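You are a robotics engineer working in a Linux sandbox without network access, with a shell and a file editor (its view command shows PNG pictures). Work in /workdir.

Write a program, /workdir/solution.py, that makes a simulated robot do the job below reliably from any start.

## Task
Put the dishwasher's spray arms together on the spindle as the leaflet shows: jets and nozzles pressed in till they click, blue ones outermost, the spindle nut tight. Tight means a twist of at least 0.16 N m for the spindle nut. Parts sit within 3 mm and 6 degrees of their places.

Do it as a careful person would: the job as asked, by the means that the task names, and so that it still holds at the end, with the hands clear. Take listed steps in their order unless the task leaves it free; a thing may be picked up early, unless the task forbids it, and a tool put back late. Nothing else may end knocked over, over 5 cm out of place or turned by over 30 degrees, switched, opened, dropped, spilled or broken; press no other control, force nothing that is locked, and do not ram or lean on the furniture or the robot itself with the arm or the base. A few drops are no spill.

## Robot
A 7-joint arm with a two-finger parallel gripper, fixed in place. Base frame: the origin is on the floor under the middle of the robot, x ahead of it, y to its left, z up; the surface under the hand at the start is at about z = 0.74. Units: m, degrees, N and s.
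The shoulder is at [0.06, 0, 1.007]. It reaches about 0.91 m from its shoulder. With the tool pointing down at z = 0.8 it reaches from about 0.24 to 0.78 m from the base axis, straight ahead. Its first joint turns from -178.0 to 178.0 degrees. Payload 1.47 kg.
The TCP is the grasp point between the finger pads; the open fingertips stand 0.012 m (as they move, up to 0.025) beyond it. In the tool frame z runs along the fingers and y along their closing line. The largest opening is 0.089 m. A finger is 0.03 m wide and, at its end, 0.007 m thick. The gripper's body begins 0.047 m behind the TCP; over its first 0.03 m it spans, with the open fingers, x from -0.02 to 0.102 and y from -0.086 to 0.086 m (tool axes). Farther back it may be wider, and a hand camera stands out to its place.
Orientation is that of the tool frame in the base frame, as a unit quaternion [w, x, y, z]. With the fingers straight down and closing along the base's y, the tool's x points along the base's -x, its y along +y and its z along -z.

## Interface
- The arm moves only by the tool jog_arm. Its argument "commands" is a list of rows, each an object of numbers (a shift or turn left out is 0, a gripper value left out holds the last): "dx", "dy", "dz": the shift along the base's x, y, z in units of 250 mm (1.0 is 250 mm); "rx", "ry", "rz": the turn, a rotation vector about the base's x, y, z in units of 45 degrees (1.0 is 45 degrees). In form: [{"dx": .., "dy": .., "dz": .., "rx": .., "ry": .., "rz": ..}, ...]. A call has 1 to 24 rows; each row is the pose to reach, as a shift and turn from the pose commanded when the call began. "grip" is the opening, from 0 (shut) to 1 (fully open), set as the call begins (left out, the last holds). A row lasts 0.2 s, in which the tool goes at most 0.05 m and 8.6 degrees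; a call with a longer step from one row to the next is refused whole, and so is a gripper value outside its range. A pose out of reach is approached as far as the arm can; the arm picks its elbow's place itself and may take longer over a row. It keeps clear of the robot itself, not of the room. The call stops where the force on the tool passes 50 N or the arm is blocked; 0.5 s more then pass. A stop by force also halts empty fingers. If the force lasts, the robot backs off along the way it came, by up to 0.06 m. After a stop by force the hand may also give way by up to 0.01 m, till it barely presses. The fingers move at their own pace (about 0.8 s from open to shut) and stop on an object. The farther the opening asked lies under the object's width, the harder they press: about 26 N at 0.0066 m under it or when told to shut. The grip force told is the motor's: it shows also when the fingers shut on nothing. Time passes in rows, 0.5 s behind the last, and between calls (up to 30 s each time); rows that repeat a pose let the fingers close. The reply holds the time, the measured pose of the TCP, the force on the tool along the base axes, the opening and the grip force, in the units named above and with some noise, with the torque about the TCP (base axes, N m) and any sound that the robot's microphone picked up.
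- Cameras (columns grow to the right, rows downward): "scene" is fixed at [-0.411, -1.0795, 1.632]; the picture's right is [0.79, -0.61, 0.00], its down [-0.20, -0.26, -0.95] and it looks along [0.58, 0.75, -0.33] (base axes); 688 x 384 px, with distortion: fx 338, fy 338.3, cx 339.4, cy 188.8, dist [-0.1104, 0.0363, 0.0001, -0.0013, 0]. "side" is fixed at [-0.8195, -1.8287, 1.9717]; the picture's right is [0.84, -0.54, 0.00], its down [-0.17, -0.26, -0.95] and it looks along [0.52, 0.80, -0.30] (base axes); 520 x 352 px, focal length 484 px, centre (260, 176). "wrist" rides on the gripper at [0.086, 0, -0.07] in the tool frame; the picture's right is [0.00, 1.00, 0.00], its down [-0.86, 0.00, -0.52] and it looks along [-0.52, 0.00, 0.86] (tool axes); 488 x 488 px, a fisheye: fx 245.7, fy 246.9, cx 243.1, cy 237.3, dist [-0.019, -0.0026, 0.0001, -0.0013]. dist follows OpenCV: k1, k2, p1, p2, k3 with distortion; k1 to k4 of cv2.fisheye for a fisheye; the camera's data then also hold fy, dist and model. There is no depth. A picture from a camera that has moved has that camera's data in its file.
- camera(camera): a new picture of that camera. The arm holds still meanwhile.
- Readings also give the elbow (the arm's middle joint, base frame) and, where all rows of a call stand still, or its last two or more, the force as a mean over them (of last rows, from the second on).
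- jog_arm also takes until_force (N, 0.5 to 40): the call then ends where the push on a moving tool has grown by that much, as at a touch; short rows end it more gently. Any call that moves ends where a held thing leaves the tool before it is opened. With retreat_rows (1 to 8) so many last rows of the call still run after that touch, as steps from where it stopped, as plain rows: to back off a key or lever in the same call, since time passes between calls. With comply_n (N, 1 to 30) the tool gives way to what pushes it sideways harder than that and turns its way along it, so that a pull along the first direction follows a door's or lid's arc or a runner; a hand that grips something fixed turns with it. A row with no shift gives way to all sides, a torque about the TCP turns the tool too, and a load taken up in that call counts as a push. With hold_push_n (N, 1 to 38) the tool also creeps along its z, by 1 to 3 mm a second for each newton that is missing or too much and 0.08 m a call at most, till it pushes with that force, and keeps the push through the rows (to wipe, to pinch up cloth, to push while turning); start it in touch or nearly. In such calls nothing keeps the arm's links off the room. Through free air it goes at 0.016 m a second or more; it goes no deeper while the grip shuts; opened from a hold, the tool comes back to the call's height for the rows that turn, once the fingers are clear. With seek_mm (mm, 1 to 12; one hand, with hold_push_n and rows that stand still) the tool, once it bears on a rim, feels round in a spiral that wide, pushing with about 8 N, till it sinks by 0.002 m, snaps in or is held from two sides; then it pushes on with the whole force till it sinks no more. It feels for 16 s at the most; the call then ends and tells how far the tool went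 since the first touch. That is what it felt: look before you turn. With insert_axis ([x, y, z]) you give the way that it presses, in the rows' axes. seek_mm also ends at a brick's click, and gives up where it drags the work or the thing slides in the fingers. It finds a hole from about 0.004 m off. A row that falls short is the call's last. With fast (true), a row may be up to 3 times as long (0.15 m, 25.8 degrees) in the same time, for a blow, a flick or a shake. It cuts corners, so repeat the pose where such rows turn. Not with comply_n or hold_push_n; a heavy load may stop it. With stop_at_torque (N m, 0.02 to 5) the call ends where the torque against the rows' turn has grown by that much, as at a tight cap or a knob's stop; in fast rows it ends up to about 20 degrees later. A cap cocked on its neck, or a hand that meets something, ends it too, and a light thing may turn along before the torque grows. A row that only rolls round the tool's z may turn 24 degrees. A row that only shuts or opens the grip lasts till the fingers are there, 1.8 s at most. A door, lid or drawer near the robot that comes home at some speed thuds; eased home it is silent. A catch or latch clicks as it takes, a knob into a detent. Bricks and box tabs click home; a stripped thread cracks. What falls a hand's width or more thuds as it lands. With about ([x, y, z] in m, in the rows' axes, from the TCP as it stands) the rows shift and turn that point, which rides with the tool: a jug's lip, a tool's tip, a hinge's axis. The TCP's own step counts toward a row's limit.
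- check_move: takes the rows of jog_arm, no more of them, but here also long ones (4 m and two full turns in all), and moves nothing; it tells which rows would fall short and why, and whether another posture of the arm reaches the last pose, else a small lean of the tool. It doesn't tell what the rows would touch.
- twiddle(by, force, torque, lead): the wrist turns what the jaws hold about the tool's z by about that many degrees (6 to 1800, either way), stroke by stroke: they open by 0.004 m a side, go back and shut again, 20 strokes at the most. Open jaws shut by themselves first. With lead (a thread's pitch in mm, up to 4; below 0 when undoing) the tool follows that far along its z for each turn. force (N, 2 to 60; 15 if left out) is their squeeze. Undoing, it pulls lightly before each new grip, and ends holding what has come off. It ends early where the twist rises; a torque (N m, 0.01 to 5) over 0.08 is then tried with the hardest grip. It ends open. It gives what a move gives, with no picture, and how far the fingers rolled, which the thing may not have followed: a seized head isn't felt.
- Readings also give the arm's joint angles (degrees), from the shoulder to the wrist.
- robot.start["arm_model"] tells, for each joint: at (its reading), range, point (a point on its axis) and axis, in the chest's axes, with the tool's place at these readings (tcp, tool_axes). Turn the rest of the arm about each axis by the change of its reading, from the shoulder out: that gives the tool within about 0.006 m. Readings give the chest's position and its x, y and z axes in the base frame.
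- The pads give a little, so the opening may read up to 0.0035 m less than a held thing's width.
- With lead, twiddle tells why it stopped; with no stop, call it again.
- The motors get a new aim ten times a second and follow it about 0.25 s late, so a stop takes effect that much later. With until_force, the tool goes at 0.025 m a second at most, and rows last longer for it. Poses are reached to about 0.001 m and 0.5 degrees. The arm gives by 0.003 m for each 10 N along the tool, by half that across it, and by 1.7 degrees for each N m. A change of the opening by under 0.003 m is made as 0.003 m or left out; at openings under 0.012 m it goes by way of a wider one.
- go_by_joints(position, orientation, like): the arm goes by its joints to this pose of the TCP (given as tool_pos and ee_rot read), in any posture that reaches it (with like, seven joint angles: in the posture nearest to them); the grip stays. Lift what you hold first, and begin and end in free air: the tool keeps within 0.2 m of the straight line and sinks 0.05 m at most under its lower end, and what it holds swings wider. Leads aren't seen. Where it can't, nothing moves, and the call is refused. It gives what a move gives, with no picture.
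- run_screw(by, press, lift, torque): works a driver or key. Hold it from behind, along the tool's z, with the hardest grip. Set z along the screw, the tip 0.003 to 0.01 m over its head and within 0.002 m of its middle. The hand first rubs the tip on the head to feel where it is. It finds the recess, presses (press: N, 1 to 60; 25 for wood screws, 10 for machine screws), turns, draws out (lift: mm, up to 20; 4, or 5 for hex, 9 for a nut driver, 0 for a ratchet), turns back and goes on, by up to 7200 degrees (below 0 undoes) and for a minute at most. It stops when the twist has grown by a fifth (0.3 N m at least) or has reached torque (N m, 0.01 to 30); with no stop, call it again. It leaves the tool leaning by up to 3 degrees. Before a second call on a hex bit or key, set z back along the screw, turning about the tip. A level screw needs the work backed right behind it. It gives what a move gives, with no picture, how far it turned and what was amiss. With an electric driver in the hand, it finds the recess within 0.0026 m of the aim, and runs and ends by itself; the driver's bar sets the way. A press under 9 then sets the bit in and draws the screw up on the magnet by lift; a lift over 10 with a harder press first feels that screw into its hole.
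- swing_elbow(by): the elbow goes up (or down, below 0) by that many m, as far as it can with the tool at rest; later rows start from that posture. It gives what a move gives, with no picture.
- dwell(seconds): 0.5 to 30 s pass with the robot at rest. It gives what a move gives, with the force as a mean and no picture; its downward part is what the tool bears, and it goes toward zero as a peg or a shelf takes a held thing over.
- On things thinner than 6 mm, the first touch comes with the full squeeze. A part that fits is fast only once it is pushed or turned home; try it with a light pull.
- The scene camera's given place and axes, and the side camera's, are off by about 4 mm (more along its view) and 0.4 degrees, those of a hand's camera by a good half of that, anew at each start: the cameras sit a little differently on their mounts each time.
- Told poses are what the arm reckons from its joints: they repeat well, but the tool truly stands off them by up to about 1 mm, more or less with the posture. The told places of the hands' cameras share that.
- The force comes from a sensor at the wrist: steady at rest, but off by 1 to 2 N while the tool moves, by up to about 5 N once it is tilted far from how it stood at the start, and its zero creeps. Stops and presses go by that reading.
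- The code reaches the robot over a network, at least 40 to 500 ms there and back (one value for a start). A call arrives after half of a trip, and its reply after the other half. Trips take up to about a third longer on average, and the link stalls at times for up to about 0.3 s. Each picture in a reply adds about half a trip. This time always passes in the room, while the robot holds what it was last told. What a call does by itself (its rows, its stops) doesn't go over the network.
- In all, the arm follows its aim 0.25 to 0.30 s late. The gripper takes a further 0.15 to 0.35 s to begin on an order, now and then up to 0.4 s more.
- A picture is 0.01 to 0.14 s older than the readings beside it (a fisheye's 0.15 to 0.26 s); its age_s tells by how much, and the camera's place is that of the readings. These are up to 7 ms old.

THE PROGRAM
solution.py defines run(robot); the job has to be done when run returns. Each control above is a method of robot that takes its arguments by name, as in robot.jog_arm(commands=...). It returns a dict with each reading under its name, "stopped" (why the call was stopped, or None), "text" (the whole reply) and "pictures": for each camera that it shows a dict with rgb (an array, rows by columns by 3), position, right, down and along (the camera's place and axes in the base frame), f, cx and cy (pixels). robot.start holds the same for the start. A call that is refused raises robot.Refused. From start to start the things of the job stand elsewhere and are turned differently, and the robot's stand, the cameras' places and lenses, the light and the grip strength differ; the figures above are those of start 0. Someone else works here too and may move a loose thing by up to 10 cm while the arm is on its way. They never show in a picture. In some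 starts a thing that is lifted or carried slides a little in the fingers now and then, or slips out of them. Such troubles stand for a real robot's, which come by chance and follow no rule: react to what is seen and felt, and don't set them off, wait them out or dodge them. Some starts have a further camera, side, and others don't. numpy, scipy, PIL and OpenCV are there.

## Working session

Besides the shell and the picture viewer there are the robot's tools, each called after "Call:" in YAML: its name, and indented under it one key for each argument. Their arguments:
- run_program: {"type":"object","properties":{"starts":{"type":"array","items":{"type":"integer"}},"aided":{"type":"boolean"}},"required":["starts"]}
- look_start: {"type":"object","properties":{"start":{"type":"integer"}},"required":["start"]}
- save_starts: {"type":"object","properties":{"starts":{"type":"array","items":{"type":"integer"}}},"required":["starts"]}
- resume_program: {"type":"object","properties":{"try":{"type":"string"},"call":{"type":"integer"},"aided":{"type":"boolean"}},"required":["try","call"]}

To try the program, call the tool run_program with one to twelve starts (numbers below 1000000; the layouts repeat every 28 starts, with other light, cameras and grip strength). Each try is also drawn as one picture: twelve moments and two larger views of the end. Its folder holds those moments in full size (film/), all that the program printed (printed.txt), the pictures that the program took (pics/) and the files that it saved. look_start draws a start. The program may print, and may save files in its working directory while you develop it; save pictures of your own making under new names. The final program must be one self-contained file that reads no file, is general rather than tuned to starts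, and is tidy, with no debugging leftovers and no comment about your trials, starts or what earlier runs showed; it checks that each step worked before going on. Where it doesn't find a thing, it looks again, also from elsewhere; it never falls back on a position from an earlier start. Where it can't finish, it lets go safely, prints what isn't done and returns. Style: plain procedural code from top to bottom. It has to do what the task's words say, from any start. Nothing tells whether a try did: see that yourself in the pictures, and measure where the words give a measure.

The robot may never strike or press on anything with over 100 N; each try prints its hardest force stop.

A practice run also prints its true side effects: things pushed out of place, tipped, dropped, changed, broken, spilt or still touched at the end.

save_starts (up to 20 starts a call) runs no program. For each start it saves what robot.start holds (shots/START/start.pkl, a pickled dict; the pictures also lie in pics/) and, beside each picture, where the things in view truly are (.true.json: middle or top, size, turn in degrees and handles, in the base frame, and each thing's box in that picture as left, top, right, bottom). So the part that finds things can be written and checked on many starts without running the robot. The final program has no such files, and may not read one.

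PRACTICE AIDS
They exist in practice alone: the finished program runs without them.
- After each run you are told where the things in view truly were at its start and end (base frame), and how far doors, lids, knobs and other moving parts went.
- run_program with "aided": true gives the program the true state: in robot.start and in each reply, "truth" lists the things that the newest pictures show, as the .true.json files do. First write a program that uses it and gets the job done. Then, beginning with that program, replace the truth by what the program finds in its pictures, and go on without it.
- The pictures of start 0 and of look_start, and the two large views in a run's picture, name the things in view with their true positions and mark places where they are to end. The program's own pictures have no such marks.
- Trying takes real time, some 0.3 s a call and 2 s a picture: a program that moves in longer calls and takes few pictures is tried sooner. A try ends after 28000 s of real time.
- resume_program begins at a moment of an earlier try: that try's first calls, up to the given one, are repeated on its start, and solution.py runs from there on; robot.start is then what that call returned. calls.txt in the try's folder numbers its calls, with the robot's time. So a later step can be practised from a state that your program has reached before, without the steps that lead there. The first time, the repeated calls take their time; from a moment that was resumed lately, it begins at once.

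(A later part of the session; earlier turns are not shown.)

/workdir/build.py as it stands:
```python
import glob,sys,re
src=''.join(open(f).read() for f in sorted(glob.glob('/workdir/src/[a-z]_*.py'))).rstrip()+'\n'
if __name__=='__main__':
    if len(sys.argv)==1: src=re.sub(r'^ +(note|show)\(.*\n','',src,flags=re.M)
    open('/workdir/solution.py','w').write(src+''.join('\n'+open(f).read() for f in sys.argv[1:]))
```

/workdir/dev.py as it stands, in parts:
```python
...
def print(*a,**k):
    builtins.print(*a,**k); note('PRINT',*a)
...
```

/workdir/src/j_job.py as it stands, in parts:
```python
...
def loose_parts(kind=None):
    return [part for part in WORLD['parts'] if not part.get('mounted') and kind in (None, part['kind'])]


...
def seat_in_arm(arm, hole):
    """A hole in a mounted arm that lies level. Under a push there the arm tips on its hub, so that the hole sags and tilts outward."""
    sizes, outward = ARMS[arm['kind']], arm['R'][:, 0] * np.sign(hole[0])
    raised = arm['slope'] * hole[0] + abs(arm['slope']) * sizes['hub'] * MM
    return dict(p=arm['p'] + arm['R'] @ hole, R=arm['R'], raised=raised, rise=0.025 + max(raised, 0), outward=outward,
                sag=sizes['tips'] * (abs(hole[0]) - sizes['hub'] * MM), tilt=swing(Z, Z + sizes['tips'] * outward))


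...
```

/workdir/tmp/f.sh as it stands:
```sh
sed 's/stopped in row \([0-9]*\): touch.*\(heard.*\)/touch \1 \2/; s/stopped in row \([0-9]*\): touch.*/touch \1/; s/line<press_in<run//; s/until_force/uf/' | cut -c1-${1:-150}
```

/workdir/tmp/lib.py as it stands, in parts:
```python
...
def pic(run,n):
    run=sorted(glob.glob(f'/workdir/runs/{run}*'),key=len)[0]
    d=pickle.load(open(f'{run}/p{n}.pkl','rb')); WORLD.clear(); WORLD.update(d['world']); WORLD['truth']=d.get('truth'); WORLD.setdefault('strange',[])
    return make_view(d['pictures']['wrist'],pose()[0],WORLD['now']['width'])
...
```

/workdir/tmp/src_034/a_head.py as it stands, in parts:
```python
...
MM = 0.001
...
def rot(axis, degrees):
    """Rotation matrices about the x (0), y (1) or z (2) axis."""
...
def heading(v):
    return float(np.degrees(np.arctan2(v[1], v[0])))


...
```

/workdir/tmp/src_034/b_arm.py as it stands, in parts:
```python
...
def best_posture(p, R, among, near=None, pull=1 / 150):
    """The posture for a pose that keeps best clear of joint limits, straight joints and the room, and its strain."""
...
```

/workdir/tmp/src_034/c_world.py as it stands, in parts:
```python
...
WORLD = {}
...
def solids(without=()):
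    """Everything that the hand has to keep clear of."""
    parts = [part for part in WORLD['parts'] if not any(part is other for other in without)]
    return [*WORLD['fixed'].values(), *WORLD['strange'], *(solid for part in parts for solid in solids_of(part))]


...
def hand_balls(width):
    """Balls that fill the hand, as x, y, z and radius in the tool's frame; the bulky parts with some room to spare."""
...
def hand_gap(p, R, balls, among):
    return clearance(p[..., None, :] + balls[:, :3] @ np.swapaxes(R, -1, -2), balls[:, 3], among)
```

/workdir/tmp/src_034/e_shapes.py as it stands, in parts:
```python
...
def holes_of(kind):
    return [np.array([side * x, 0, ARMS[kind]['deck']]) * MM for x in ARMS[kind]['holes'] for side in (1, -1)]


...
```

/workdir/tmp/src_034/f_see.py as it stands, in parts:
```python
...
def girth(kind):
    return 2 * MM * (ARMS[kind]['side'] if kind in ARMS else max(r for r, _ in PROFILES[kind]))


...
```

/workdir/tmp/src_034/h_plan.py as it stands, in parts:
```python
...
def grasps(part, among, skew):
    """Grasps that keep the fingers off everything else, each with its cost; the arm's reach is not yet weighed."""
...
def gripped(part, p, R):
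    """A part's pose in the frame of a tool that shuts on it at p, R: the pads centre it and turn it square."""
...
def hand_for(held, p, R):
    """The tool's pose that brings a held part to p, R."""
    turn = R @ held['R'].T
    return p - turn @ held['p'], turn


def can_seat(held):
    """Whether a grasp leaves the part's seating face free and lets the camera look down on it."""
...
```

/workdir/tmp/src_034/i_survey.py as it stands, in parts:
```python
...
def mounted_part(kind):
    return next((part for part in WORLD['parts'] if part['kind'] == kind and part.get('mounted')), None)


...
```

View /workdir/tmp/a.png

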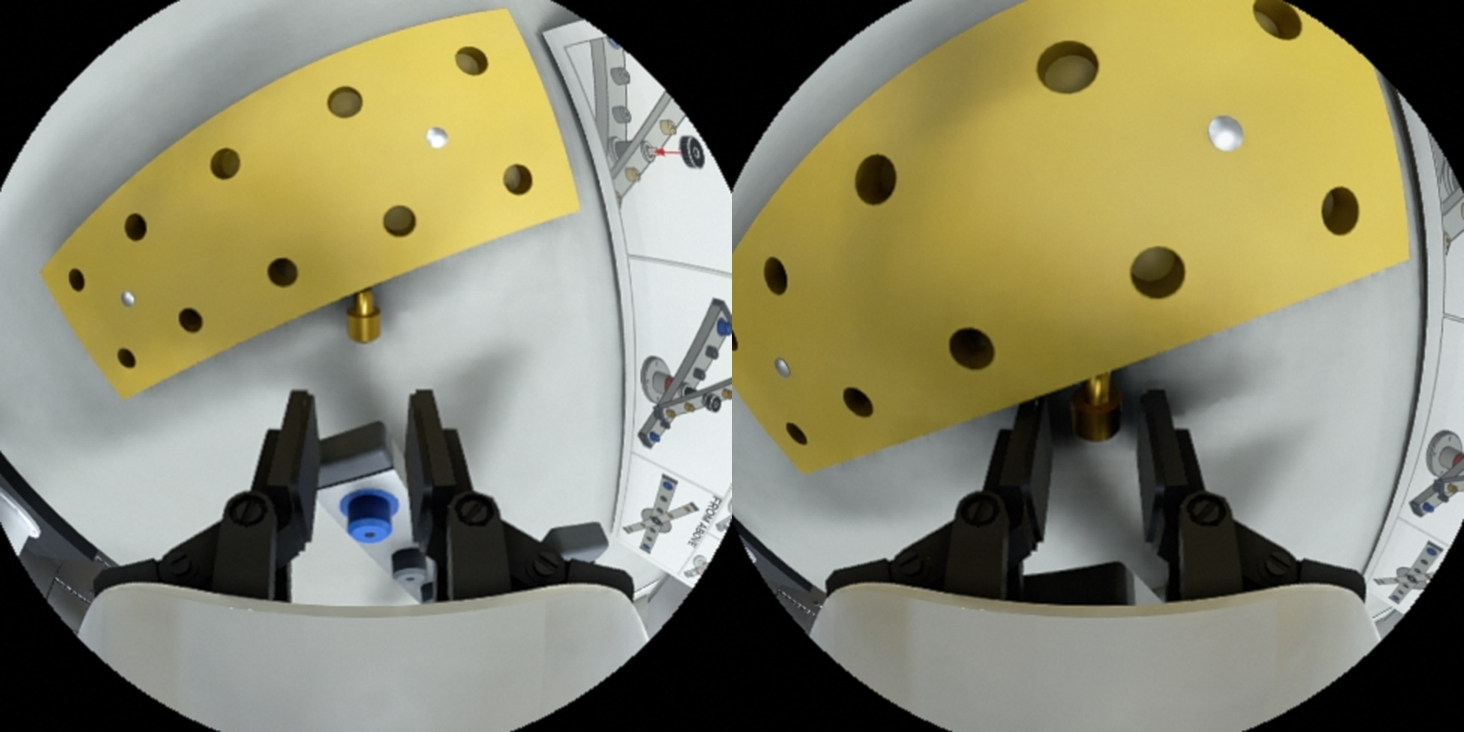

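```bash
cd /workdir; cat runs/034_start54/printed.txt | head -20; grep -n "PRINT\|STEP\|TAKE" runs/034_start54/log.txt | cut -c1-150 | sed -n 30,85p
```

```text
blue jet: stopped in row 4: the held thing left the tool; the commanded pose is now the measured one
nozzle: no nozzle could be taken
nozzle: no nozzle could be taken
nozzle: no nozzle could be taken
nozzle: no nozzle could be taken
nozzle: no nozzle could be taken
nozzle: no nozzle could be taken
nozzle: no nozzle could be taken
nozzle: no nozzle could be taken
not done: nozzle, nozzle, nut
the arm does not get there
463:    TAKE nozzle [500.6  -43.79 747.42] axis [ 0.87 -0.5  -0.01] tool [ 0. -0. -1.] total 2.56 False
501:    STEP ('nozzle', 'narrow arm', array([-0.06,  0.  ,  0.01]))
502:    TAKE nozzle [ 544.04 -120.21  747.4 ] axis [0.92 0.39 0.  ] tool [ 0.  0. -1.] total 5.96 False
539:    STEP ('nozzle', 'narrow arm', array([0.12, 0.  , 0.01]))
540:    TAKE nozzle [ 533.88 -185.85  747.35] axis [ 0.97 -0.23  0.  ] tool [-0.  0. -1.] total 1.32 False
559:    TAKE nozzle [ 501.11 -185.61  747.31] axis [ 0.87 -0.49 -0.02] tool [ 0.  0. -1.] total 0.04 False
579:    TAKE nozzle [ 500.04 -185.53  746.28] axis [ 0.87 -0.5   0.  ] tool [ 0.  0. -1.] total 0.15 False
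596:    TAKE nozzle [ 500.25 -185.98  747.23] axis [ 0.87 -0.49  0.01] tool [-0.  0. -1.] total 1.91 False
616:    TAKE nozzle [ 500.14 -185.4   747.17] axis [ 0.88 -0.48 -0.01] tool [-0.  0. -1.] total 1.94 False
633:    TAKE nozzle [ 500.66 -185.11  746.84] axis [ 0.87 -0.49 -0.02] tool [-0.  0. -1.] total 1.91 False
650:    PRINT nozzle: no nozzle could be taken
680:    STEP ('nozzle', 'narrow arm', array([0.12, 0.  , 0.01]))
681:    TAKE nozzle [ 501.57 -184.66  747.6 ] axis [ 0.87 -0.5   0.02] tool [-0.  0. -1.] total 1.88 False
702:    TAKE nozzle [ 500.21 -185.8   745.74] axis [ 0.87 -0.5   0.01] tool [ 0.  0. -1.] total 0.71 False
721:    TAKE nozzle [ 499.98 -185.12  747.34] axis [ 0.87 -0.49 -0.  ] tool [-0.  0. -1.] total 1.91 False
741:    TAKE nozzle [ 499.94 -185.01  747.29] axis [ 0.86 -0.5  -0.03] tool [-0.  0. -1.] total 1.89 False
759:    TAKE nozzle [ 500.29 -185.21  746.02] axis [ 0.87 -0.5  -0.01] tool [ 0.  0. -1.] total 0.42 False
778:    TAKE nozzle [ 499.98 -185.94  745.82] axis [ 0.86 -0.5   0.01] tool [ 0.  0. -1.] total 0.62 False
795:    PRINT nozzle: no nozzle could be taken
828:    STEP ('nozzle', 'narrow arm', array([0.12, 0.  , 0.01]))
829:    TAKE nozzle [ 500.41 -184.75  747.47] axis [ 0.86 -0.51  0.01] tool [ 0.  0. -1.] total 0.08 False
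847:    TAKE nozzle [ 500.41 -185.52  748.05] axis [ 0.87 -0.5  -0.  ] tool [-0.  0. -1.] total 1.90 False
868:    TAKE nozzle [ 500.3  -185.51  746.43] axis [ 0.87 -0.49  0.  ] tool [ 0.  0. -1.] total 0.09 False
887:    TAKE nozzle [ 500.35 -185.78  746.84] axis [ 0.86 -0.51  0.01] tool [-0.  0. -1.] total 1.87 False
907:    TAKE nozzle [ 500.29 -185.8   746.58] axis [ 0.87 -0.5  -0.02] tool [ 0.  0. -1.] total 0.08 False
926:    TAKE nozzle [ 500.03 -185.75  747.4 ] axis [ 0.87 -0.49  0.  ] tool [-0.  0. -1.] total 1.91 False
946:    PRINT nozzle: no nozzle could be taken
976:    STEP ('nozzle', 'narrow arm', array([0.12, 0.  , 0.01]))
977:    TAKE nozzle [ 500.54 -184.59  747.58] axis [ 0.84 -0.54  0.01] tool [-0.  0. -1.] total 1.78 False
998:    TAKE nozzle [ 500.35 -185.65  746.53] axis [ 0.87 -0.5  -0.02] tool [ 0.  0. -1.] total 0.08 False
1017:    TAKE nozzle [ 499.61 -186.2   746.97] axis [ 0.86 -0.5   0.01] tool [-0.  0. -1.] total 1.89 False
1037:    TAKE nozzle [ 499.51 -184.78  746.51] axis [ 0.87 -0.49 -0.01] tool [ 0.  0. -1.] total 0.09 False
1056:    TAKE nozzle [ 500.04 -185.22  747.06] axis [ 0.87 -0.49 -0.  ] tool [-0.  0. -1.] total 1.91 False
1076:    TAKE nozzle [ 499.65 -185.74  746.14] axis [ 0.86 -0.51  0.  ] tool [ 0.  0. -1.] total 0.30 False
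1095:    PRINT nozzle: no nozzle could be taken
1128:    STEP ('nozzle', 'narrow arm', array([0.12, 0.  , 0.01]))
1129:    TAKE nozzle [ 500.42 -184.24  747.41] axis [ 0.85 -0.53 -0.02] tool [ 0.  0. -1.] total 0.04 False
1147:    TAKE nozzle [ 499.89 -186.07  747.45] axis [ 0.86 -0.5   0.01] tool [-0.  0. -1.] total 1.89 False
1167:    TAKE nozzle [ 500.19 -185.7   746.64] axis [ 0.86 -0.51 -0.  ] tool [-0.  0. -1.] total 1.86 False
1185:    TAKE nozzle [ 500.59 -185.28  747.12] axis [ 0.87 -0.49 -0.03] tool [-0.  0. -1.] total 1.93 False
1203:    TAKE nozzle [ 499.69 -185.05  747.08] axis [ 0.87 -0.48 -0.02] tool [-0.  0. -1.] total 1.94 False
1220:    TAKE nozzle [ 499.54 -185.67  746.26] axis [ 0.86 -0.51  0.  ] tool [ 0.  0. -1.] total 0.18 False
1240:    PRINT nozzle: no nozzle could be taken
1269:    STEP ('nozzle', 'narrow arm', array([0.12, 0.  , 0.01]))
1270:    TAKE nozzle [ 501.26 -183.09  747.56] axis [ 0.84 -0.54 -0.02] tool [-0.  0. -1.] total 1.75 False
1291:    TAKE nozzle [ 499.92 -185.5   746.49] axis [ 0.87 -0.5  -0.  ] tool [ 0.  0. -1.] total 0.08 False
1310:    TAKE nozzle [ 500.21 -185.71  746.7 ] axis [ 0.87 -0.5  -0.01] tool [-0.  0. -1.] total 1.89 False
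1329:    TAKE nozzle [ 500.03 -185.33  746.93] axis [ 0.86 -0.51 -0.03] tool [-0.  0. -1.] total 1.87 False
1346:    TAKE nozzle [ 500.16 -185.29  746.59] axis [ 0.87 -0.49 -0.01] tool [-0.  0. -1.] total 1.92 False
1363:    TAKE nozzle [ 501.07 -185.27  745.58] axis [ 0.87 -0.49  0.04] tool [-0.  0. -1.] total 2.62 False
1381:    PRINT nozzle: no nozzle could be taken
1415:    STEP ('nozzle', 'narrow arm', array([0.12, 0.  , 0.01]))
1416:    TAKE nozzle [ 500.95 -183.76  747.54] axis [ 0.86 -0.51  0.01] tool [ 0.  0. -1.] total 0.07 False
1434:    TAKE nozzle [ 499.72 -185.4   746.5 ] axis [ 0.86 -0.51  0.  ] tool [ 0.  0. -1.] total 0.03 False
1451:    TAKE nozzle [ 500.39 -185.61  746.16] axis [ 0.86 -0.5   0.01] tool [ 0.  0. -1.] total 0.25 False
1468:    TAKE nozzle [ 500.18 -185.58  746.77] axis [ 0.86 -0.5  -0.  ] tool [-0.  0. -1.] total 1.88 False
```

```bash
cd /workdir; sed -n 1,45p runs/034_start54/log.txt | cut -c1-150 | tail -28; sed -n 525,580p runs/034_start54/log.txt | tmp/f.sh 170; cat tmp/lib.py
```

```text
15 21s line<scan<take_stock  [418.2 134.2 937.4] e[-0.3 -0.4 -0. ] F[0.0, 0.2, -0.3] w88.8  
16 PIC look<scan<take_stock cpu 1
17 24s line<scan<take_stock  [418.8 -64.8 937.6] e[0.3 0.6 0.2] F[0.1, 0.1, 0.2] w88.8  
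18 PIC look<scan<take_stock cpu 1
19 26s line<scan<take_stock  [ 418.9 -285.8  937.7] e[ 0.4 -0.4  0.3] F[-0.1, 0.0, 0.4] w88.8  
20 PIC look<scan<take_stock cpu 1
21 28s line<scan<take_stock  [ 418.9 -419.7  937.8] e[0.4 0.3 0.4] F[0.0, -0.1, 0.1] w88.8  
22 PIC look<scan<take_stock cpu 1
    locate rack 0.93
    locate foot 0.72
    locate wide arm 0.81
    locate narrow arm 0.75
    leaflet 0.98 [ 0.82 -0.21  0.74]
    wide arm [-201.  -67.    0.] Rz 1.00 m 0.00
    narrow arm [140. 149.  -0.] Rz 1.00 m 0.00
    ring [-98. -32.   5.] Rz 1.00 m 1.74
    grey jet [-29. 413.   9.] Rz 0.00 m 1.67
    grey jet [-309.  196.    9.] Rz -0.01 m 1.65
    grey jet [-23. -85.   9.] Rz -0.01 m 1.63
    nozzle [-116.   20.    8.] Rz -0.00 m 1.63
    spacer [ -33. -150.   12.] Rz 1.00 m 1.62
    nozzle [-52. 105.   7.] Rz -0.04 m 1.61
    blue jet [ 54. 120.   9.] Rz -0.02 m 1.61
    grey jet [196. 296.   9.] Rz -0.01 m 1.58
    nozzle [-54. 189.   8.] Rz -0.01 m 1.57
    blue jet [-221.  197.    9.] Rz 0.00 m 1.49
    nut [ -42. -388.    9.] Rz 1.00 m 1.47
    nozzle [-106.   86.    7.] Rz -0.02 m 1.42
    true-est (tool) [-1.1 -0.4  0.2] tilt true 6 est 5.8
    arm narrow arm 0.72 [-0.4   0.11  1.48] 60.81 [ 4.35 -0.14]
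    tip [-4.67 -0.31  0.37] axis [-1.46 -0.28 57.28]
    deck 4.62 0.48
370 644s bear_down<slide<enter {'hold_push_n': 3.5, 'insert_axis': [0, 0, -1]} [ 604.5 -246.5  871.2] e F[0.2, 2.2, 3.6] w14.8  
371 647s bear_down<slide<enter {'hold_push_n': 3.5, 'insert_axis': [0, 0, -1]} [ 603.6 -249.3  869.7] e F[0.3, 2.6, 3.1] w14.8  
372 648s slide<enter<set_in  [ 603.2 -248.9  869.3] e F[0.2, 2.0, 3.1] w14.8  
373 650s line<lower<enter {'uf': 5} [ 603.7 -248.8  865.7] e[0.5 0.1 8.4] F[0.2, 1.5, 3.1] w14.8 touch 6
    drop 5.80
374 653s line<lower<set_in {'uf': 19} [ 605.4 -249.   858.5] e[ 1.7 -0.2 22.8] F[0.6, 1.5, 4.8] w14.8 touch 13 heard: snap']
375 654s line<set_in<press_in  [ 602.8 -245.4  862.5] e[-2.3  0.6 -1.5] F[0.0, 0.8, 0.4] w14.8  
376 655s line<set_in<press_in  [ 604.7 -246.3  863.7] e[-0.4 -0.3 -0.3] F[-0.7, 0.8, 0.0] w14.8  
377 656s grip<let_go<set_in  [ 604.9 -246.2  863.9] e[-0.2 -0.2 -0.1] F[-0.3, 0.8, 0.5] w23.6  
378 658s line<set_in<press_in  [ 604.7 -246.4  893.6] e[-0.4 -0.4 -0.4] F[-0.1, 0.4, 0.4] w23.6  
    STEP ('nozzle', 'narrow arm', array([0.12, 0.  , 0.01]))
    TAKE nozzle [ 533.88 -185.85  747.35] axis [ 0.97 -0.23  0.  ] tool [-0.  0. -1.] total 1.32 False
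379 660s grip<take<move_aside  [ 604.7 -246.3  893.3] e[-0.4 -0.3 -0.7] F[-0.2, 0.7, 0.2] w29.6  
380 662s line<travel<take  [ 604.2 -246.6  939.1] e[-0.5 -0.3 -0.9] F[-0.2, 0.6, 0.6] w29.6  
381 665s by_joints<travel<take  [ 470.5 -337.   971.8] e[-0.4  0.2  0.5] F[-0.4, 1.0, 0.4] w29.6   q[ 49.  54. -74. 122. -52.  51.   2.]
382 669s by_joints<travel<take  [ 539.2 -187.4  826. ] e[ 0.4 -0.4  0. ] F[0.2, 0.8, -0.1] w29.6   q[ 40.  45. -70. 114.  50.  60. 139.]
383 PIC look<take<move_aside cpu 96
384 670s line<take<move_aside  [ 538.1 -188.   800.6] e[-0.1  0.1 -0.4] F[-0.1, 1.3, -0.1] w29.6  
385 673s line<take<move_aside {'uf': 5} [ 538.3 -187.6  766.7] e[0.1 0.5 0.7] F[0.0, 0.8, -0.2] w29.6  
386 PIC look<take<move_aside cpu 96
    beside 0.69 [ 0.24  0.16 -0.3 ] 1.15
387 674s grip<take<move_aside  [ 538.2 -187.6  766.7] e[0.  0.5 0.7] F[0.0, 0.9, -0.2] w15.2  
388 676s line<take<move_aside  [ 537.7 -188.5  826.8] e[-0.5 -0.4  0.8] F[-0.1, 1.2, -0.7] w15.2  
389 678s by_joints<travel<lay_down  [ 504.1 -187.9  802.3] e[-0.1 -0.1 -0.1] F[0.0, 1.2, -0.3] w15.2   q[ 47.  58. -80. 120.  65.  66. 145.]
390 PIC look<lay_down<move_aside cpu 97
    held nozzle [0.71 0.74 0.32 0.28 0.35 0.28 0.29 0.35 0.73 0.44 0.47 0.25 0.62 0.72 0.6  0.43 0.39 0.34 0.27 0.35] [-0.36  0.39 -0.32] [-0.02 -0.22 -0.7 ] at [ 6.05  0
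    true-est (tool) [-0.3  0.5  0. ] tilt true 90 est 91.2
391 681s line<lay_down<move_aside {'uf': 5} [ 504.7 -188.2  766.6] e[ 0.5 -0.4  1.2] F[0.0, 1.2, 2.5] w15.2  
392 682s grip<let_go<lay_down  [ 504.3 -188.1  765.7] e[ 0.1 -0.3  0.3] F[0.0, 1.2, 0.5] w27.6  
393 684s line<lay_down<move_aside  [ 503.9 -187.7  806.2] e[-0.4  0.4  0.5] F[-0.2, 1.1, 0.0] w27.6  
    TAKE nozzle [ 501.11 -185.61  747.31] axis [ 0.87 -0.49 -0.02] tool [ 0.  0. -1.] total 0.04 False
394 686s grip<take<move_aside  [ 504.  -187.7  806. ] e[-0.3  0.4  0.3] F[-0.2, 1.1, -0.2] w37.6  
395 688s line<travel<take  [ 503.6 -187.9  940.7] e[-0.4 -0.2  0.7] F[0.1, 1.0, 0.1] w37.6  
396 691s by_joints<travel<take  [ 443.9 -211.6  814.6] e[ 0.7  0.1 -0.1] F[0.0, 1.5, -0.2] w37.6   q[ 25.  31. -58. 118.  29.  64.  31.]
397 693s line<travel<take  [ 443.7 -212.1  860.2] e[-0.2 -0.5  0.2] F[-0.2, 1.2, 0.0] w37.6  
398 696s by_joints<travel<take  [ 500.7 -185.5  825.9] e[-0.4  0.1  0.1] F[-0.2, 1.2, 0.2] w37.6   q[ -9.  14. -14. 126.   5.  41. -87.]
399 PIC look<take<move_aside cpu 99
400 698s line<take<move_aside  [ 502.4 -182.1  800.6] e[-0.2 -0.  -0.2] F[-0.2, 1.0, 0.3] w37.6  
401 700s line<take<move_aside {'uf': 5} [ 502.8 -182.1  766. ] e[ 0.2 -0.   0.2] F[-0.1, 1.1, 0.1] w37.6  
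402 PIC look<take<move_aside cpu 99
    beside 0.80 [ 0.04 -0.66 -0.95] 0.27
403 702s grip<take<move_aside  [ 502.6 -182.   765.8] e[-0.   0.1 -0. ] F[-0.1, 0.9, 0.2] w22.8  
404 703s line<take<move_aside  [ 503.  -182.   825.9] e[0.4 0.1 0.1] F[-0.2, 1.2, -0.4] w22.8  
405 705s by_joints<travel<lay_down  [ 500.3 -185.2  801.9] e[ 0.1 -0.4  0.1] F[0.2, 1.1, -0.1] w22.8   q[-10.  17. -13. 126.   6.  37. -87.]
406 PIC look<lay_down<move_aside cpu 100
    held nozzle [0.77 0.78 0.57 0.49 0.45 0.58 0.51 0.46 0.76 0.74 0.74 0.76 0.78 0.81 0.78 0.79 0.79 0.78 0.79 0.79] [ 0.06 -0.28  0.12] [-0.11  0.   -0.16] at [-0.53 -1
    true-est (tool) [ 1.9  0.3 -0.5] tilt true 89 est 89.8
407 708s line<lay_down<move_aside {'uf': 5} [ 500.5 -185.2  765.7] e[ 0.3 -0.4  0.9] F[0.3, 0.9, 0.4] w22.8 touch 11
408 709s grip<let_go<lay_down  [ 500.4 -185.1  765.7] e[-0.1  0.1  0. ] F[0.1, 1.0, 0.1] w34.8  
409 711s line<lay_down<move_aside  [ 500.3 -185.   805.8] e[-0.1  0.1  0.1] F[-0.2, 0.9, -0.1] w34.8  
    TAKE nozzle [ 500.04 -185.53  746.28] axis [ 0.87 -0.5   0.  ] tool [ 0.  0. -1.] total 0.15 False
410 713s grip<take<move_aside  [ 500.2 -185.1  805.5] e[-0.2  0.  -0.2] F[-0.3, 1.0, -0.3] w38.0  
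import sys,pickle,glob,time; sys.path.insert(0,'/workdir')
import build
exec(build.src)
np.set_printoptions(precision=2,suppress=True,linewidth=200)
def note(*a): print('   ',*['%.2f'%x if isinstance(x,float) else x for x in a])
def pic(run,n):
    run=sorted(glob.glob(f'/workdir/runs/{run}*'),key=len)[0]
    d=pickle.load(open(f'{run}/p{n}.pkl','rb')); WORLD.clear(); WORLD.update(d['world']); WORLD['truth']=d.get('truth'); WORLD.setdefault('strange',[])
    return make_view(d['pictures']['wrist'],pose()[0],WORLD['now']['width'])
_NAMES={'ring':'bearing ring','spacer':'spacer sleeve','nut':'spindle nut','grey jet':'grey wash jet','blue jet':'blue drive jet','nozzle':'brass rinse nozzle','wide arm':'wide wash arm','narrow arm':'narrow rinse arm'}
def check_held():
    h=WORLD['held']; p,R=held_pose(); c=middle_of(dict(h,p=p,R=R))+(R[:,2]*ARMS[h['kind']]['top']/2*MM if h['kind'] in ARMS else 0)
    T=[t for t in WORLD['truth'] or [] if t['name']==_NAMES[h['kind']]]
    if not T: return 'no truth'
    t=min(T,key=lambda t:norm(c-t['centre'])); return f"true-est (tool) {np.round((t['centre']-c)@pose()[1]/MM,1)} tilt true {t['tilt']} est {angle_between(R[:,2],Z):.1f}"
```

View /workdir/runs/034_start54/film.png

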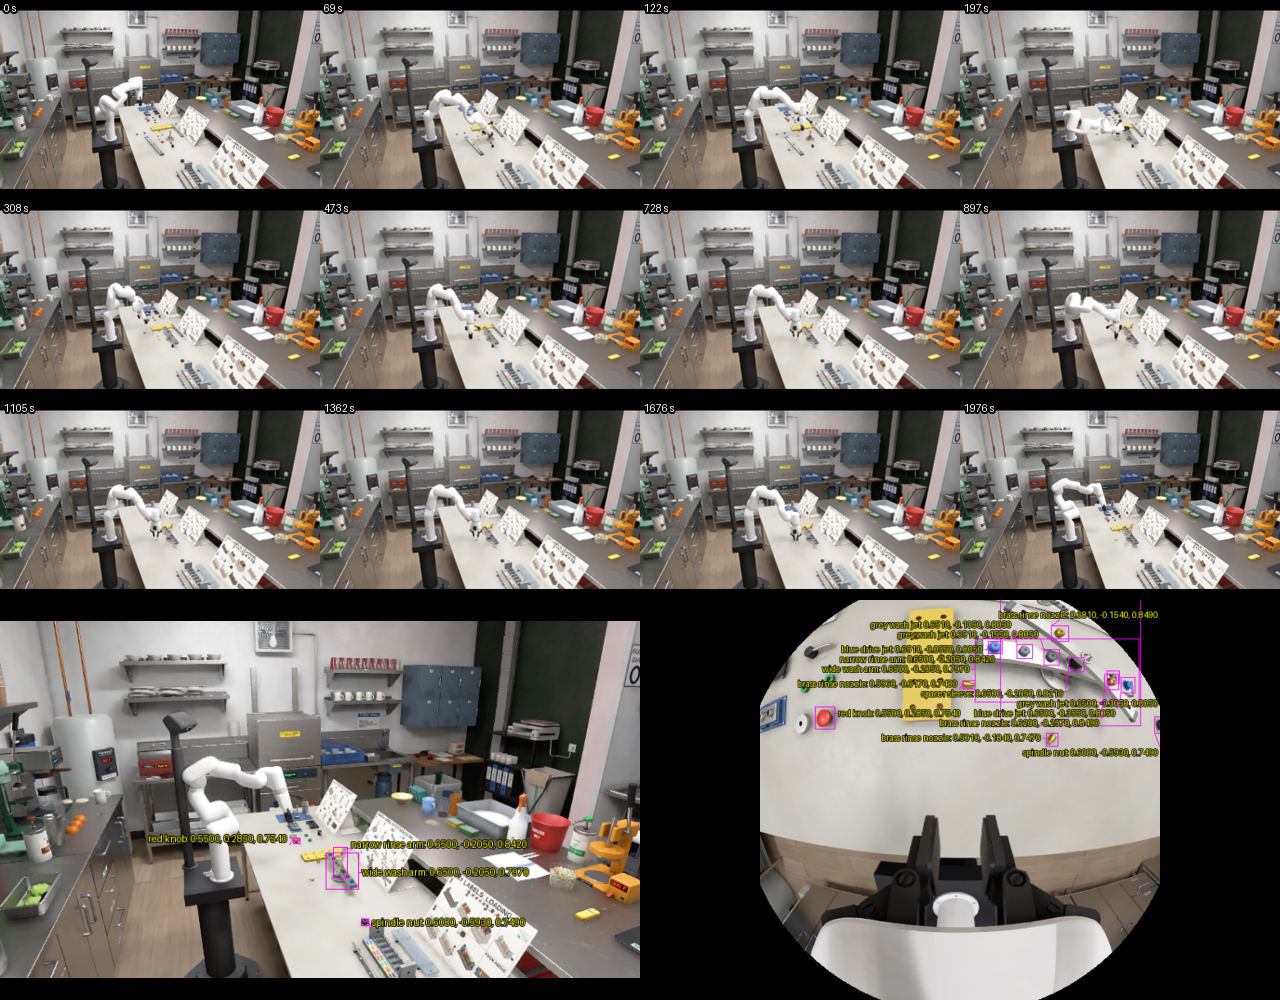

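```bash
cd /workdir; cat > tmp/t71.py <<'E'
exec(open('/workdir/tmp/lib.py').read())
v=pic('034_start54',399)
arm=mounted_part('narrow arm'); print(heading(arm['R'][:,0]),arm['slope'],arm['filled'],WORLD['fixed'].keys())
print(WORLD['fixed']['leaflet'],WORLD['spindle'])
seat=seat_in_arm(arm,holes_of('narrow arm')[2]); print(seat)
part=min(loose_parts('nozzle'),key=lambda p:p['p'][0])
among=solids([part])
seen=set()
for g in grasps(part,among,False):
    held=gripped(part,g['p'],g['R'])
    if not can_seat(held): continue
    key=tuple(np.round(np.r_[held['p'] * 300, held['R'][:, 2] * 20]))
    if key in seen: continue
    seen.add(key)
    if len(seen)>8: break
    print('grasp',g['cost'],held['p']/MM,held['R'][:,2])
    balls=hand_balls(girth('nozzle')+0.008); balls[:, 3] -= 0.003 * (balls[:, 3] < 0.004)
    below = [solid for solid in among if solid[0][2] + solid[2][2] < seat['p'][2] - 0.016]
    outward = heading(seat['R'].T @ seat['p']) - heading(held['R'].T @ (X + Z))
    out=[]
    for sp in np.arange(-90,91,15):
        R = seat['R'] @ rot(2, outward+sp)
        p, turn = hand_for(held, seat['p'], R)
        gap = hand_gap(p + np.linspace(0, seat['rise'], 8)[:, None] * Z, turn, balls, among).min()
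        pressed = hand_gap(*hand_for(held, seat['p'] - seat['sag'] * Z, seat['tilt'] @ R), balls, below)
        s1=best_posture(p+seat['rise']*Z,turn,among)[1]; s2=best_posture(p,turn,among)[1]
        out.append(f'{sp}:{gap/MM:.0f}/{pressed/MM:.0f}/{max(s1,s2):.0f}')
    print('   ',' '.join(out))
E
python3 tmp/t71.py
```

```text
59.99999999999999 -0.005377001390965381 [array([0.06, 0.  , 0.01]), array([-0.06,  0.  ,  0.01])] dict_keys(['table', 'rack', 'spindle 0', 'spindle 1', 'spindle 2', 'spindle 3', 'leaflet', 'leaflet stand', 'things left', 'leaflet left', 'things right', 'leaflet right'])
(array([ 0.89, -0.21,  0.87]), array([[ 0.87,  0.  ,  0.49],
       [-0.  ,  1.  , -0.  ],
       [-0.49,  0.  ,  0.87]]), array([0.01, 0.21, 0.16]), 0.0) [ 0.65 -0.21  0.74]
{'p': array([ 0.71, -0.1 ,  0.85]), 'R': array([[ 0.5 , -0.87,  0.  ],
       [ 0.87,  0.5 ,  0.  ],
       [ 0.  ,  0.  ,  1.  ]]), 'raised': np.float64(-0.0006129781585700534), 'rise': 0.025, 'outward': array([0.5 , 0.87, 0.  ]), 'sag': np.float64(0.011058), 'tilt': array([[ 1.  , -0.  ,  0.05],
       [-0.  ,  1.  ,  0.08],
       [-0.05, -0.08,  1.  ]])}
```

```bash
cd /workdir; cat >> tmp/t71.py <<'E'
print(part['p'],part['R'],len(grasps(part,among,False)))
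for g in grasps(part,among,False)[:400:10]:
    held=gripped(part,g['p'],g['R']); print(round(g['cost'],2),g['width'],heading(g['R'][:,0]),held['p']/MM,held['R'][:,2],can_seat(held))
E
python3 tmp/t71.py | tail -50
```

```text
59.99999999999999 -0.005377001390965381 [array([0.06, 0.  , 0.01]), array([-0.06,  0.  ,  0.01])] dict_keys(['table', 'rack', 'spindle 0', 'spindle 1', 'spindle 2', 'spindle 3', 'leaflet', 'leaflet stand', 'things left', 'leaflet left', 'things right', 'leaflet right'])
(array([ 0.89, -0.21,  0.87]), array([[ 0.87,  0.  ,  0.49],
       [-0.  ,  1.  , -0.  ],
       [-0.49,  0.  ,  0.87]]), array([0.01, 0.21, 0.16]), 0.0) [ 0.65 -0.21  0.74]
{'p': array([ 0.71, -0.1 ,  0.85]), 'R': array([[ 0.5 , -0.87,  0.  ],
       [ 0.87,  0.5 ,  0.  ],
       [ 0.  ,  0.  ,  1.  ]]), 'raised': np.float64(-0.0006129781585700534), 'rise': 0.025, 'outward': array([0.5 , 0.87, 0.  ]), 'sag': np.float64(0.011058), 'tilt': array([[ 1.  , -0.  ,  0.05],
       [-0.  ,  1.  ,  0.08],
       [-0.05, -0.08,  1.  ]])}
[ 0.5  -0.18  0.75] [[ 0.02 -0.49  0.87]
 [-0.01 -0.87 -0.49]
 [ 1.   -0.   -0.02]] 258
0.0 0.015 150.79848139602382 [ 6.6   0.   18.66] [-1.   -0.    0.02] False
0.5 0.015 150.79848139602382 [16.6   0.   18.66] [-1.   -0.    0.02] False
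0.63 0.023 60.798481396023824 [-10.    -1.5   19.54] [-0.  1.  0.] False
1.09 0.023 -119.2015186039762 [-5.    1.5  20.28] [-0. -1. -0.] False
1.5 0.015 -29.201518603976183 [ 3.4  -0.   18.66] [1.   0.   0.02] False
1.53 0.023 60.798481396023824 [10.   -1.5  19.38] [0. 1. 0.] False
1.73 0.023 60.798481396023824 [-0.   -1.5  21.14] [0. 1. 0.] False
2.02 0.015 150.79848139602382 [ 6.6   0.   20.36] [-1.   -0.    0.02] False
2.27 0.015 150.79848139602382 [ 1.6  -0.   20.36] [-1.    0.    0.02] False
2.51 0.015 -29.201518603976183 [-6.43 -0.   20.45] [0.97 0.   0.23] False
2.65 0.023 60.798481396023824 [-10.    -1.5   20.42] [-0.  1.  0.] False
2.7 0.015 -29.201518603976183 [-11.43  -0.    19.38] [0.97 0.   0.23] False
2.92 0.015 150.79848139602382 [-3.96  0.   23.38] [-0.91 -0.   -0.4 ] False
3.16 0.023 -118.67756012369743 [10.    1.5  21.09] [ 0. -1.  0.] False
3.31 0.023 60.798481396023824 [-10.    -1.5   21.56] [ 0.  1. -0.] False
3.45 0.015 149.74257164994253 [16.47  0.   20.12] [-0.98 -0.    0.19] False
3.53 0.023 60.27452291574503 [-0.   -1.5  21.97] [-0.  1. -0.] False
3.63 0.015 -30.47431889696251 [-16.43  -0.    20.06] [0.97 0.   0.23] False
3.69 0.023 -119.2015186039762 [-10.     1.5   20.63] [ 0. -1.  0.] False
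3.99 0.015 151.3224398763026 [16.56 -0.   20.25] [-0.99  0.    0.11] False
4.22 0.023 60.27452291574503 [-5.   -1.5  22.41] [-0.  1. -0.] False
4.53 0.023 60.27452291574503 [-0.   -1.5  21.97] [-0.  1. -0.] False
4.63 0.015 149.5256811030375 [-3.52 -0.   22.8 ] [-0.98  0.   -0.19] False
5.21 0.015 -29.201518603976183 [-6.6   0.   20.36] [ 1.   -0.    0.02] False
7.19 0.015 -29.201518603976183 [ 3.4  -0.   22.03] [1.   0.   0.02] False
8.19 0.015 -29.201518603976183 [ 3.4  -0.   22.03] [1.   0.   0.02] False
```

```bash
cd /workdir; for r in 41 55 43; do echo "== $r"; cat runs/034_start$r/printed.txt; grep -n "PRINT" runs/034_start$r/log.txt | cut -c1-100; done; n=$(grep -n "cannot be brought" runs/034_start41/log.txt | head -1 | cut -d: -f1); sed -n "$((n-18)),$((n+10))p" runs/034_start41/log.txt | tmp/f.sh 260
```

```text
== 41
nozzle: the nozzle cannot be brought to its place in this grasp
528:    PRINT nozzle: the nozzle cannot be brought to its place in this grasp
== 55
wide arm: the nozzle is no longer where it was
blue jet: the blue jet cannot be brought to its place in this grasp
103:    PRINT wide arm: the nozzle is no longer where it was
445:    PRINT blue jet: the blue jet cannot be brought to its place in this grasp
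== 43
grey jet: the hand cannot get at the grey jet
258:    PRINT grey jet: the hand cannot get at the grey jet
    true-est (tool) [ 4.7  0.4 -2.3] tilt true 2 est 0.1
    arm narrow arm 0.78 [ 0.1   0.32 -0.21] 59.41 [0.02 0.22]
362 590s line<enter<set_in  [706.7  24.7 879.3] e[-0.2 -0.   0.2] F[0.3, 0.4, 0.5] w14.8  
363 593s line<lower<enter {'uf': 5} [707.8  24.6 857.8] e[ 0.9 -0.1 14.8] F[0.5, 0.6, 3.1] w14.8 touch 11
    high 5.84
364 PIC look<tip_from<enter cpu 80
    held nozzle [0.6  0.82 0.47 0.31 0.44 0.82 0.34 0.32 0.81 0.4  0.22 0.2  0.81 0.64 0.46 0.38 0.37 0.41 0.53 0.24] [1.34 0.05 0.2 ] [-0.    4.92 -0.04] at [-15.19  -0.05  24.39] [ 99.06  -0.04 -13.7 ]
    true-est (tool) [ 3.5 -0.1 -2.2] tilt true 7 est 9.7
    arm narrow arm 0.77 [-0.18  0.47  0.95] 58.64 [-5.37  0.26]
    tip [-4.84 -0.29 -3.38] axis [ 3.49  4.25 57.04]
    deck 2.99 1.71
365 595s bear_down<slide<enter {'hold_push_n': 3.6, 'insert_axis': [0, 0, -1]} [709.7  25.8 857.3] e F[0.0, -0.3, 3.1] w14.8  
366 597s bear_down<slide<enter {'hold_push_n': 3.6, 'insert_axis': [0, 0, -1]} [710.6  26.2 857.3] e F[-0.2, -0.7, 3.2] w14.8  
367 598s slide<enter<set_in  [710.2  26.5 857.1] e F[0.3, 0.2, 3.3] w14.8  
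368 600s line<lower<enter {'uf': 5} [710.6  26.5 856.3] e[ 0.4  0.  11.2] F[0.1, 0.0, 4.0] w14.8 touch 6
    drop 1.50
369 601s line<set_in<press_in  [709.8  26.9 881.8] e[-0.8  0.4 -1.6] F[0.3, 0.6, 0.2] w14.8  
370 602s line<set_in<press_in  [710.7  26.5 883.9] e[0.1 0.  0.5] F[0.3, 0.7, 0.3] w14.8  
    PRINT nozzle: the nozzle cannot be brought to its place in this grasp
371 604s free_hand<run<run {'seconds': 1} [710.7  26.5 883.8] e F[0.3, 0.6, 0.3] w14.8  
372 605s line<free_hand<run  [710.6  26.6 913.3] e[-0.1  0.1 -0.5] F[0.4, 0.5, 0.3] w14.8  
373 607s line<travel<lay_down  [ 710.7   26.2 1000. ] e[ 0.1 -0.4  0. ] F[0.4, 0.4, 0.6] w14.8  
374 609s by_joints<travel<lay_down  [573.5  20.8 957.3] e[ 0.4 -0.2  1.2] F[0.3, 0.2, 0.7] w14.8   q[ 23.  19.  -5. 100. -36.  80. 111.]
375 611s by_joints<travel<lay_down  [460.  123.1 900.4] e[-0.  -0.2  0.4] F[0.3, -0.2, -0.2] w14.8   q[ -4.  -6.  18. 135.   9.  49.  99.]
376 612s line<travel<lay_down  [459.8 123.3 803.3] e[-0.2  0.   0.3] F[0.2, -0.1, 0.0] w14.8  
377 PIC look<lay_down<free_hand cpu 81
    held nozzle [0.65 0.71 0.35 0.3  0.25 0.35 0.33 0.25 0.35 0.25 0.19 0.15 0.74 0.76 0.42 0.42 0.33 0.4  0.57 0.27] [-0.64 -0.07 -0.68] [ 0.03 -0.88  0.2 ] at [-12.57  -0.12  20.93] [ 99.26   0.31 -12.18]
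    true-est (tool) [ 1.1 -0.2 -0.5] tilt true 90 est 88.0
378 616s line<lay_down<free_hand {'uf': 5} [460.7 123.3 766.5] e[0.7 0.  0.5] F[0.5, -0.3, 0.7] w14.8 touch 11
```

```bash
cd /workdir; n=$(grep -n "cannot be brought" runs/034_start55/log.txt | head -1 | cut -d: -f1); sed -n "$((n-18)),$((n+6))p" runs/034_start55/log.txt | tmp/f.sh 260; echo; n=$(grep -n "cannot get at" runs/034_start43/log.txt | head -1 | cut -d: -f1); sed -n "$((n-8)),$((n+60))p" runs/034_start43/log.txt | grep -v "PIC\|line<scan" | tmp/f.sh 160
```

```text
304 662s by_joints<travel<lay_down  [474.5 366.1 806.2] e[-0.7  0.2  0. ] F[0.1, -0.3, -0.1] w24.7   q[ 36.  24.   7. 117. -22.  32. -30.]
305 PIC look<lay_down<move_aside cpu 102
    held blue jet [0.43 0.44 0.45 0.25 0.2  0.44 0.25 0.2  0.39 0.4  0.4  0.41 0.41 0.47 0.46 0.44 0.44 0.46 0.46 0.44] [-0.37  0.16 -0.37] [ 0.29 -0.   -0.17] at [-10.84  -1.84  22.16] [  0.3 100.    0.5]
    true-est (tool) [-0.5  0.5  0.4] tilt true 88 est 77.5
306 666s line<lay_down<move_aside {'uf': 5} [475.9 366.2 771.2] e[0.7 0.3 2. ] F[-0.2, -0.4, 3.6] w24.7  
307 667s grip<let_go<lay_down  [475.1 365.9 768.7] e[-0.1 -0.  -0.5] F[0.1, -0.8, 0.3] w36.7  
308 669s line<lay_down<move_aside  [475.  366.1 808.1] e[-0.1  0.2 -0.6] F[0.1, -0.1, 0.1] w36.7  
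    TAKE blue jet [480.82 355.61 749.26] axis [0.98 0.   0.22] tool [ 0.21  0.   -0.98] total 2.78 False
309 671s grip<take<fetch  [475.  366.1 807.8] e[-0.1  0.2 -0.9] F[0.0, 0.0, 0.2] w31.7  
310 673s line<travel<take  [474.3 365.9 859.2] e[-0.7 -0.2 -0.8] F[0.4, -0.1, 0.1] w31.7  
311 676s by_joints<travel<take  [492.  355.7 827.9] e[ 0.4  0.  -0.7] F[0.3, -0.4, 0.2] w31.7   q[ 37.  22.   4. 115. -17.  35.  54.]
312 PIC look<take<fetch cpu 103
313 678s line<take<fetch  [491.8 352.  802.5] e[-0.3 -0.3 -1.1] F[0.2, -0.1, 0.5] w31.7  
314 681s line<take<fetch {'uf': 5} [492.3 352.2 768.2] e[ 0.2 -0.1 -0.4] F[0.5, -0.3, 0.2] w31.7  
315 PIC look<take<fetch cpu 103
    beside 0.80 [ 0.23 -0.22  0.98] 0.29
316 683s grip<take<fetch  [492.2 352.3 768.3] e[ 0.1  0.  -0.3] F[0.6, -0.1, 0.2] w18.0  
317 685s line<take<fetch  [492.2 352.3 828.2] e[ 0.1  0.  -0.4] F[0.1, -0.7, 0.5] w18.0  
    PRINT blue jet: the blue jet cannot be brought to its place in this grasp
318 687s free_hand<run<run {'seconds': 1} [492.1 352.2 827.9] e F[0.1, -0.7, 0.6] w18.0  
319 689s line<free_hand<run  [492.3 352.4 857.9] e[0.2 0.2 0. ] F[0.5, -0.1, 0.1] w18.0  
320 691s by_joints<travel<lay_down  [490.7 355.4 802.5] e[ 0.1 -0.  -0.2] F[0.7, -0.5, 0.4] w18.0   q[ 36.  25.   6. 116. -20.  32.  57.]
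321 PIC look<lay_down<free_hand cpu 104
    held blue jet [0.82 0.84 0.24 0.32 0.22 0.23 0.32 0.23 0.28 0.25 0.15 0.16 0.85 0.8  0.4  0.32 0.38 0.32 0.36 0.4 ] [-0.3  -0.11 -0.22] [ 0.04  0.24 -0.18] at [-16.47  -0.11  15.17] [97.78 -0.31 20.95]
    true-est (tool) [-1.9  0.5  0.9] tilt true 90 est 90.2

176 362s line<enter<set_in  [630.2 -47.9 837.3] e[-0.5 -0.4 -0.1] F[-0.4, -0.1, 0.0] w17.7  
177 365s line<lower<enter {'uf': 8} [631.2 -47.6 817.7] e[ 0.5 -0.1 11.1] F[-0.7, -0.4, 2.6] w17.7 touch 11
    high 2.12
178 368s line<lower<set_in {'uf': 19} [634.3 -48.1 813.4] e[ 3.1 -0.5 25.7] F[-0.9, 0.0, 2.7] w17.7 touch 11 heard: snap']
179 369s line<set_in<press_in  [632.6 -49.3 820.4] e[-0.6 -0.3 -1.5] F[-0.5, -0.5, -0.5] w17.7  
180 370s grip<let_go<set_in  [632.6 -49.3 820.5] e[-0.6 -0.3 -1.4] F[-0.5, -0.2, -0.1] w25.5  
181 371s line<set_in<press_in  [632.9 -49.5 851.1] e[-0.3 -0.5 -0.8] F[-0.6, -0.3, -0.3] w25.5  
    STEP ('grey jet', 'wide arm', array([-0.1 ,  0.  ,  0.02]))
    PRINT grey jet: the hand cannot get at the grey jet
182 382s free_hand<run<run {'seconds': 1} [632.9 -49.4 850.7] e F[-0.4, -0.2, -0.1] w25.5  
183 384s line<free_hand<run  [633.1 -49.  881.1] e[0.2 0.4 0.4] F[-0.6, -0.3, -0.2] w25.5  
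184 386s line<travel<look_at_arms  [ 633.5  -49.1 1000.5] e[ 0.4 -0.1  0.5] F[-0.7, -0.4, 0.0] w25.5  
185 388s by_joints<travel<look_at_arms  [ 664.5  -87.9 1125.7] e[-0.4 -0.3  0.6] F[-0.4, -0.2, -0.2] w25.5   q[  83.   -7.  -77.  123. -118.   54.  -54.]
186 390s by_joints<travel<look_at_arms  [ 555.9 -154.6  971.3] e[-0.1  0.9  0.6] F[0.3, -0.3, -0.1] w25.5   q[ 86. -71. -72. 115. -72.  83.  26.]
187 392s grip<look_at_arms<take_stock  [ 555.7 -155.7  971.1] e[-0.3 -0.2  0.4] F[0.2, -0.1, 0.0] w88.9  
    arm wide arm 0.74 [-0.44  0.52  1.12] 89.56 [-0.22 -0.21]
189 393s grip<scan<take_stock  [ 555.8 -155.6  971.1] e[-0.2 -0.1  0.4] F[0.4, 0.1, 0.1] w88.9  
190 395s by_joints<travel<scan  [ 506.3 -252.4 1252.9] e[0.1 0.4 0.3] F[0.1, -0.5, 0.0] w88.9   q[ 24. -15. -40.  93. -26.  72. -11.]
191 397s by_joints<travel<scan  [ 616.2 -420.5  940.2] e[ 0.2 -0.5 -0.5] F[0.2, -0.5, -0.4] w88.9   q[-33.  39. -10.  70.  19.  61. -48.]
    locate narrow arm 0.79
    narrow arm [-190.  -19.   -0.] Rz 1.00 m 0.00
    nozzle [-88. -35.   7.] Rz -0.01 m 1.66
    blue jet [-47. 168.   9.] Rz -0.00 m 1.59
    blue jet [-61. -80.   9.] Rz -0.00 m 1.56
    nut [  53. -328.    9.] Rz 1.00 m 1.49
    spacer [-112. -101.   12.] Rz 1.00 m 1.49
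    nozzle [-170.  273.    7.] Rz -0.01 m 1.46
    nozzle [-36.  68.   8.] Rz -0.01 m 1.44
    nozzle [-156.  216.    7.] Rz 0.00 m 1.44
    grey jet [52. -6.  9.] Rz 0.01 m 1.21
    STEP ('grey jet', 'wide arm', array([-0.1 ,  0.  ,  0.02]))
    TAKE grey jet [ 702.32 -161.48  749.07] axis [0.96 0.29 0.01] tool [-0.08 -0.02 -1.  ] total 4.74 False
207 423s grip<take<fetch  [ 420.8 -419.8  937.4] e[ 0.1  0.2 -0. ] F[0.2, 0.0, 0.2] w25.2  
208 425s by_joints<travel<take  [ 718.5 -156.5  900.1] e[0.6 0.3 0.1] F[0.5, -0.4, 0.0] w25.2   q[ -7.  55. -13.  46.   8.  84. -33.]
209 427s line<travel<take  [ 717.5 -156.4  827.5] e[-0.4  0.4  0.3] F[0.8, -0.4, -0.1] w25.2  
211 428s line<take<fetch  [ 717.5 -156.8  802.4] e[-0.4  0.   0.2] F[0.4, -0.4, 0.1] w25.2  
212 431s line<take<fetch {'uf': 5} [ 717.8 -157.   766.9] e[-0.1 -0.2 -0.3] F[0.6, -0.3, 0.1] w25.2  
    beside 0.29 [0.23 1.35 1.27] 8.77
214 433s line<take<fetch  [ 718.  -157.5  827.5] e[ 0.2 -0.5  0.6] F[0.3, -0.1, -0.1] w25.2  
    TAKE grey jet [ 702.32 -161.48  749.07] axis [0.96 0.29 0.01] tool [ 0.14  0.25 -0.96] total 7.59 False
216 436s grip<take<move_aside  [ 718.  -157.5  827.2] e[ 0.2 -0.5  0.3] F[0.4, -0.1, -0.1] w32.5  
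217 438s line<travel<take  [ 718.5 -157.4  860.8] e[0.5 0.1 0.8] F[0.5, -0.1, -0.1] w32.5  
218 439s by_joints<travel<take  [ 713.8 -162.1  860.1] e[0.6 1.2 0.1] F[0.5, 0.2, -0.4] w32.5   q[-16.  45.  -4.  72.  22.  63. -45.]
219 440s line<travel<take  [ 713.4 -163.4  832.4] e[ 0.2 -0.1  0.6] F[0.4, 0.0, 0.3] w32.5  
221 442s line<take<move_aside  [ 712.9 -163.2  806.6] e[-0.3  0.1 -0.2] F[0.3, -0.1, 0.3] w32.5  
222 444s line<take<move_aside {'uf': 5} [ 713.3 -162.7  771.7] e[ 0.1  0.6 -0.1] F[0.4, 0.2, 0.3] w32.5  
    beside 0.21 [-1.31  0.35 -0.2 ] 5.10
224 446s grip<take<move_aside  [ 713.4 -162.9  771.9] e[0.2 0.4 0.1] F[0.4, 0.0, 0.3] w17.9  
```

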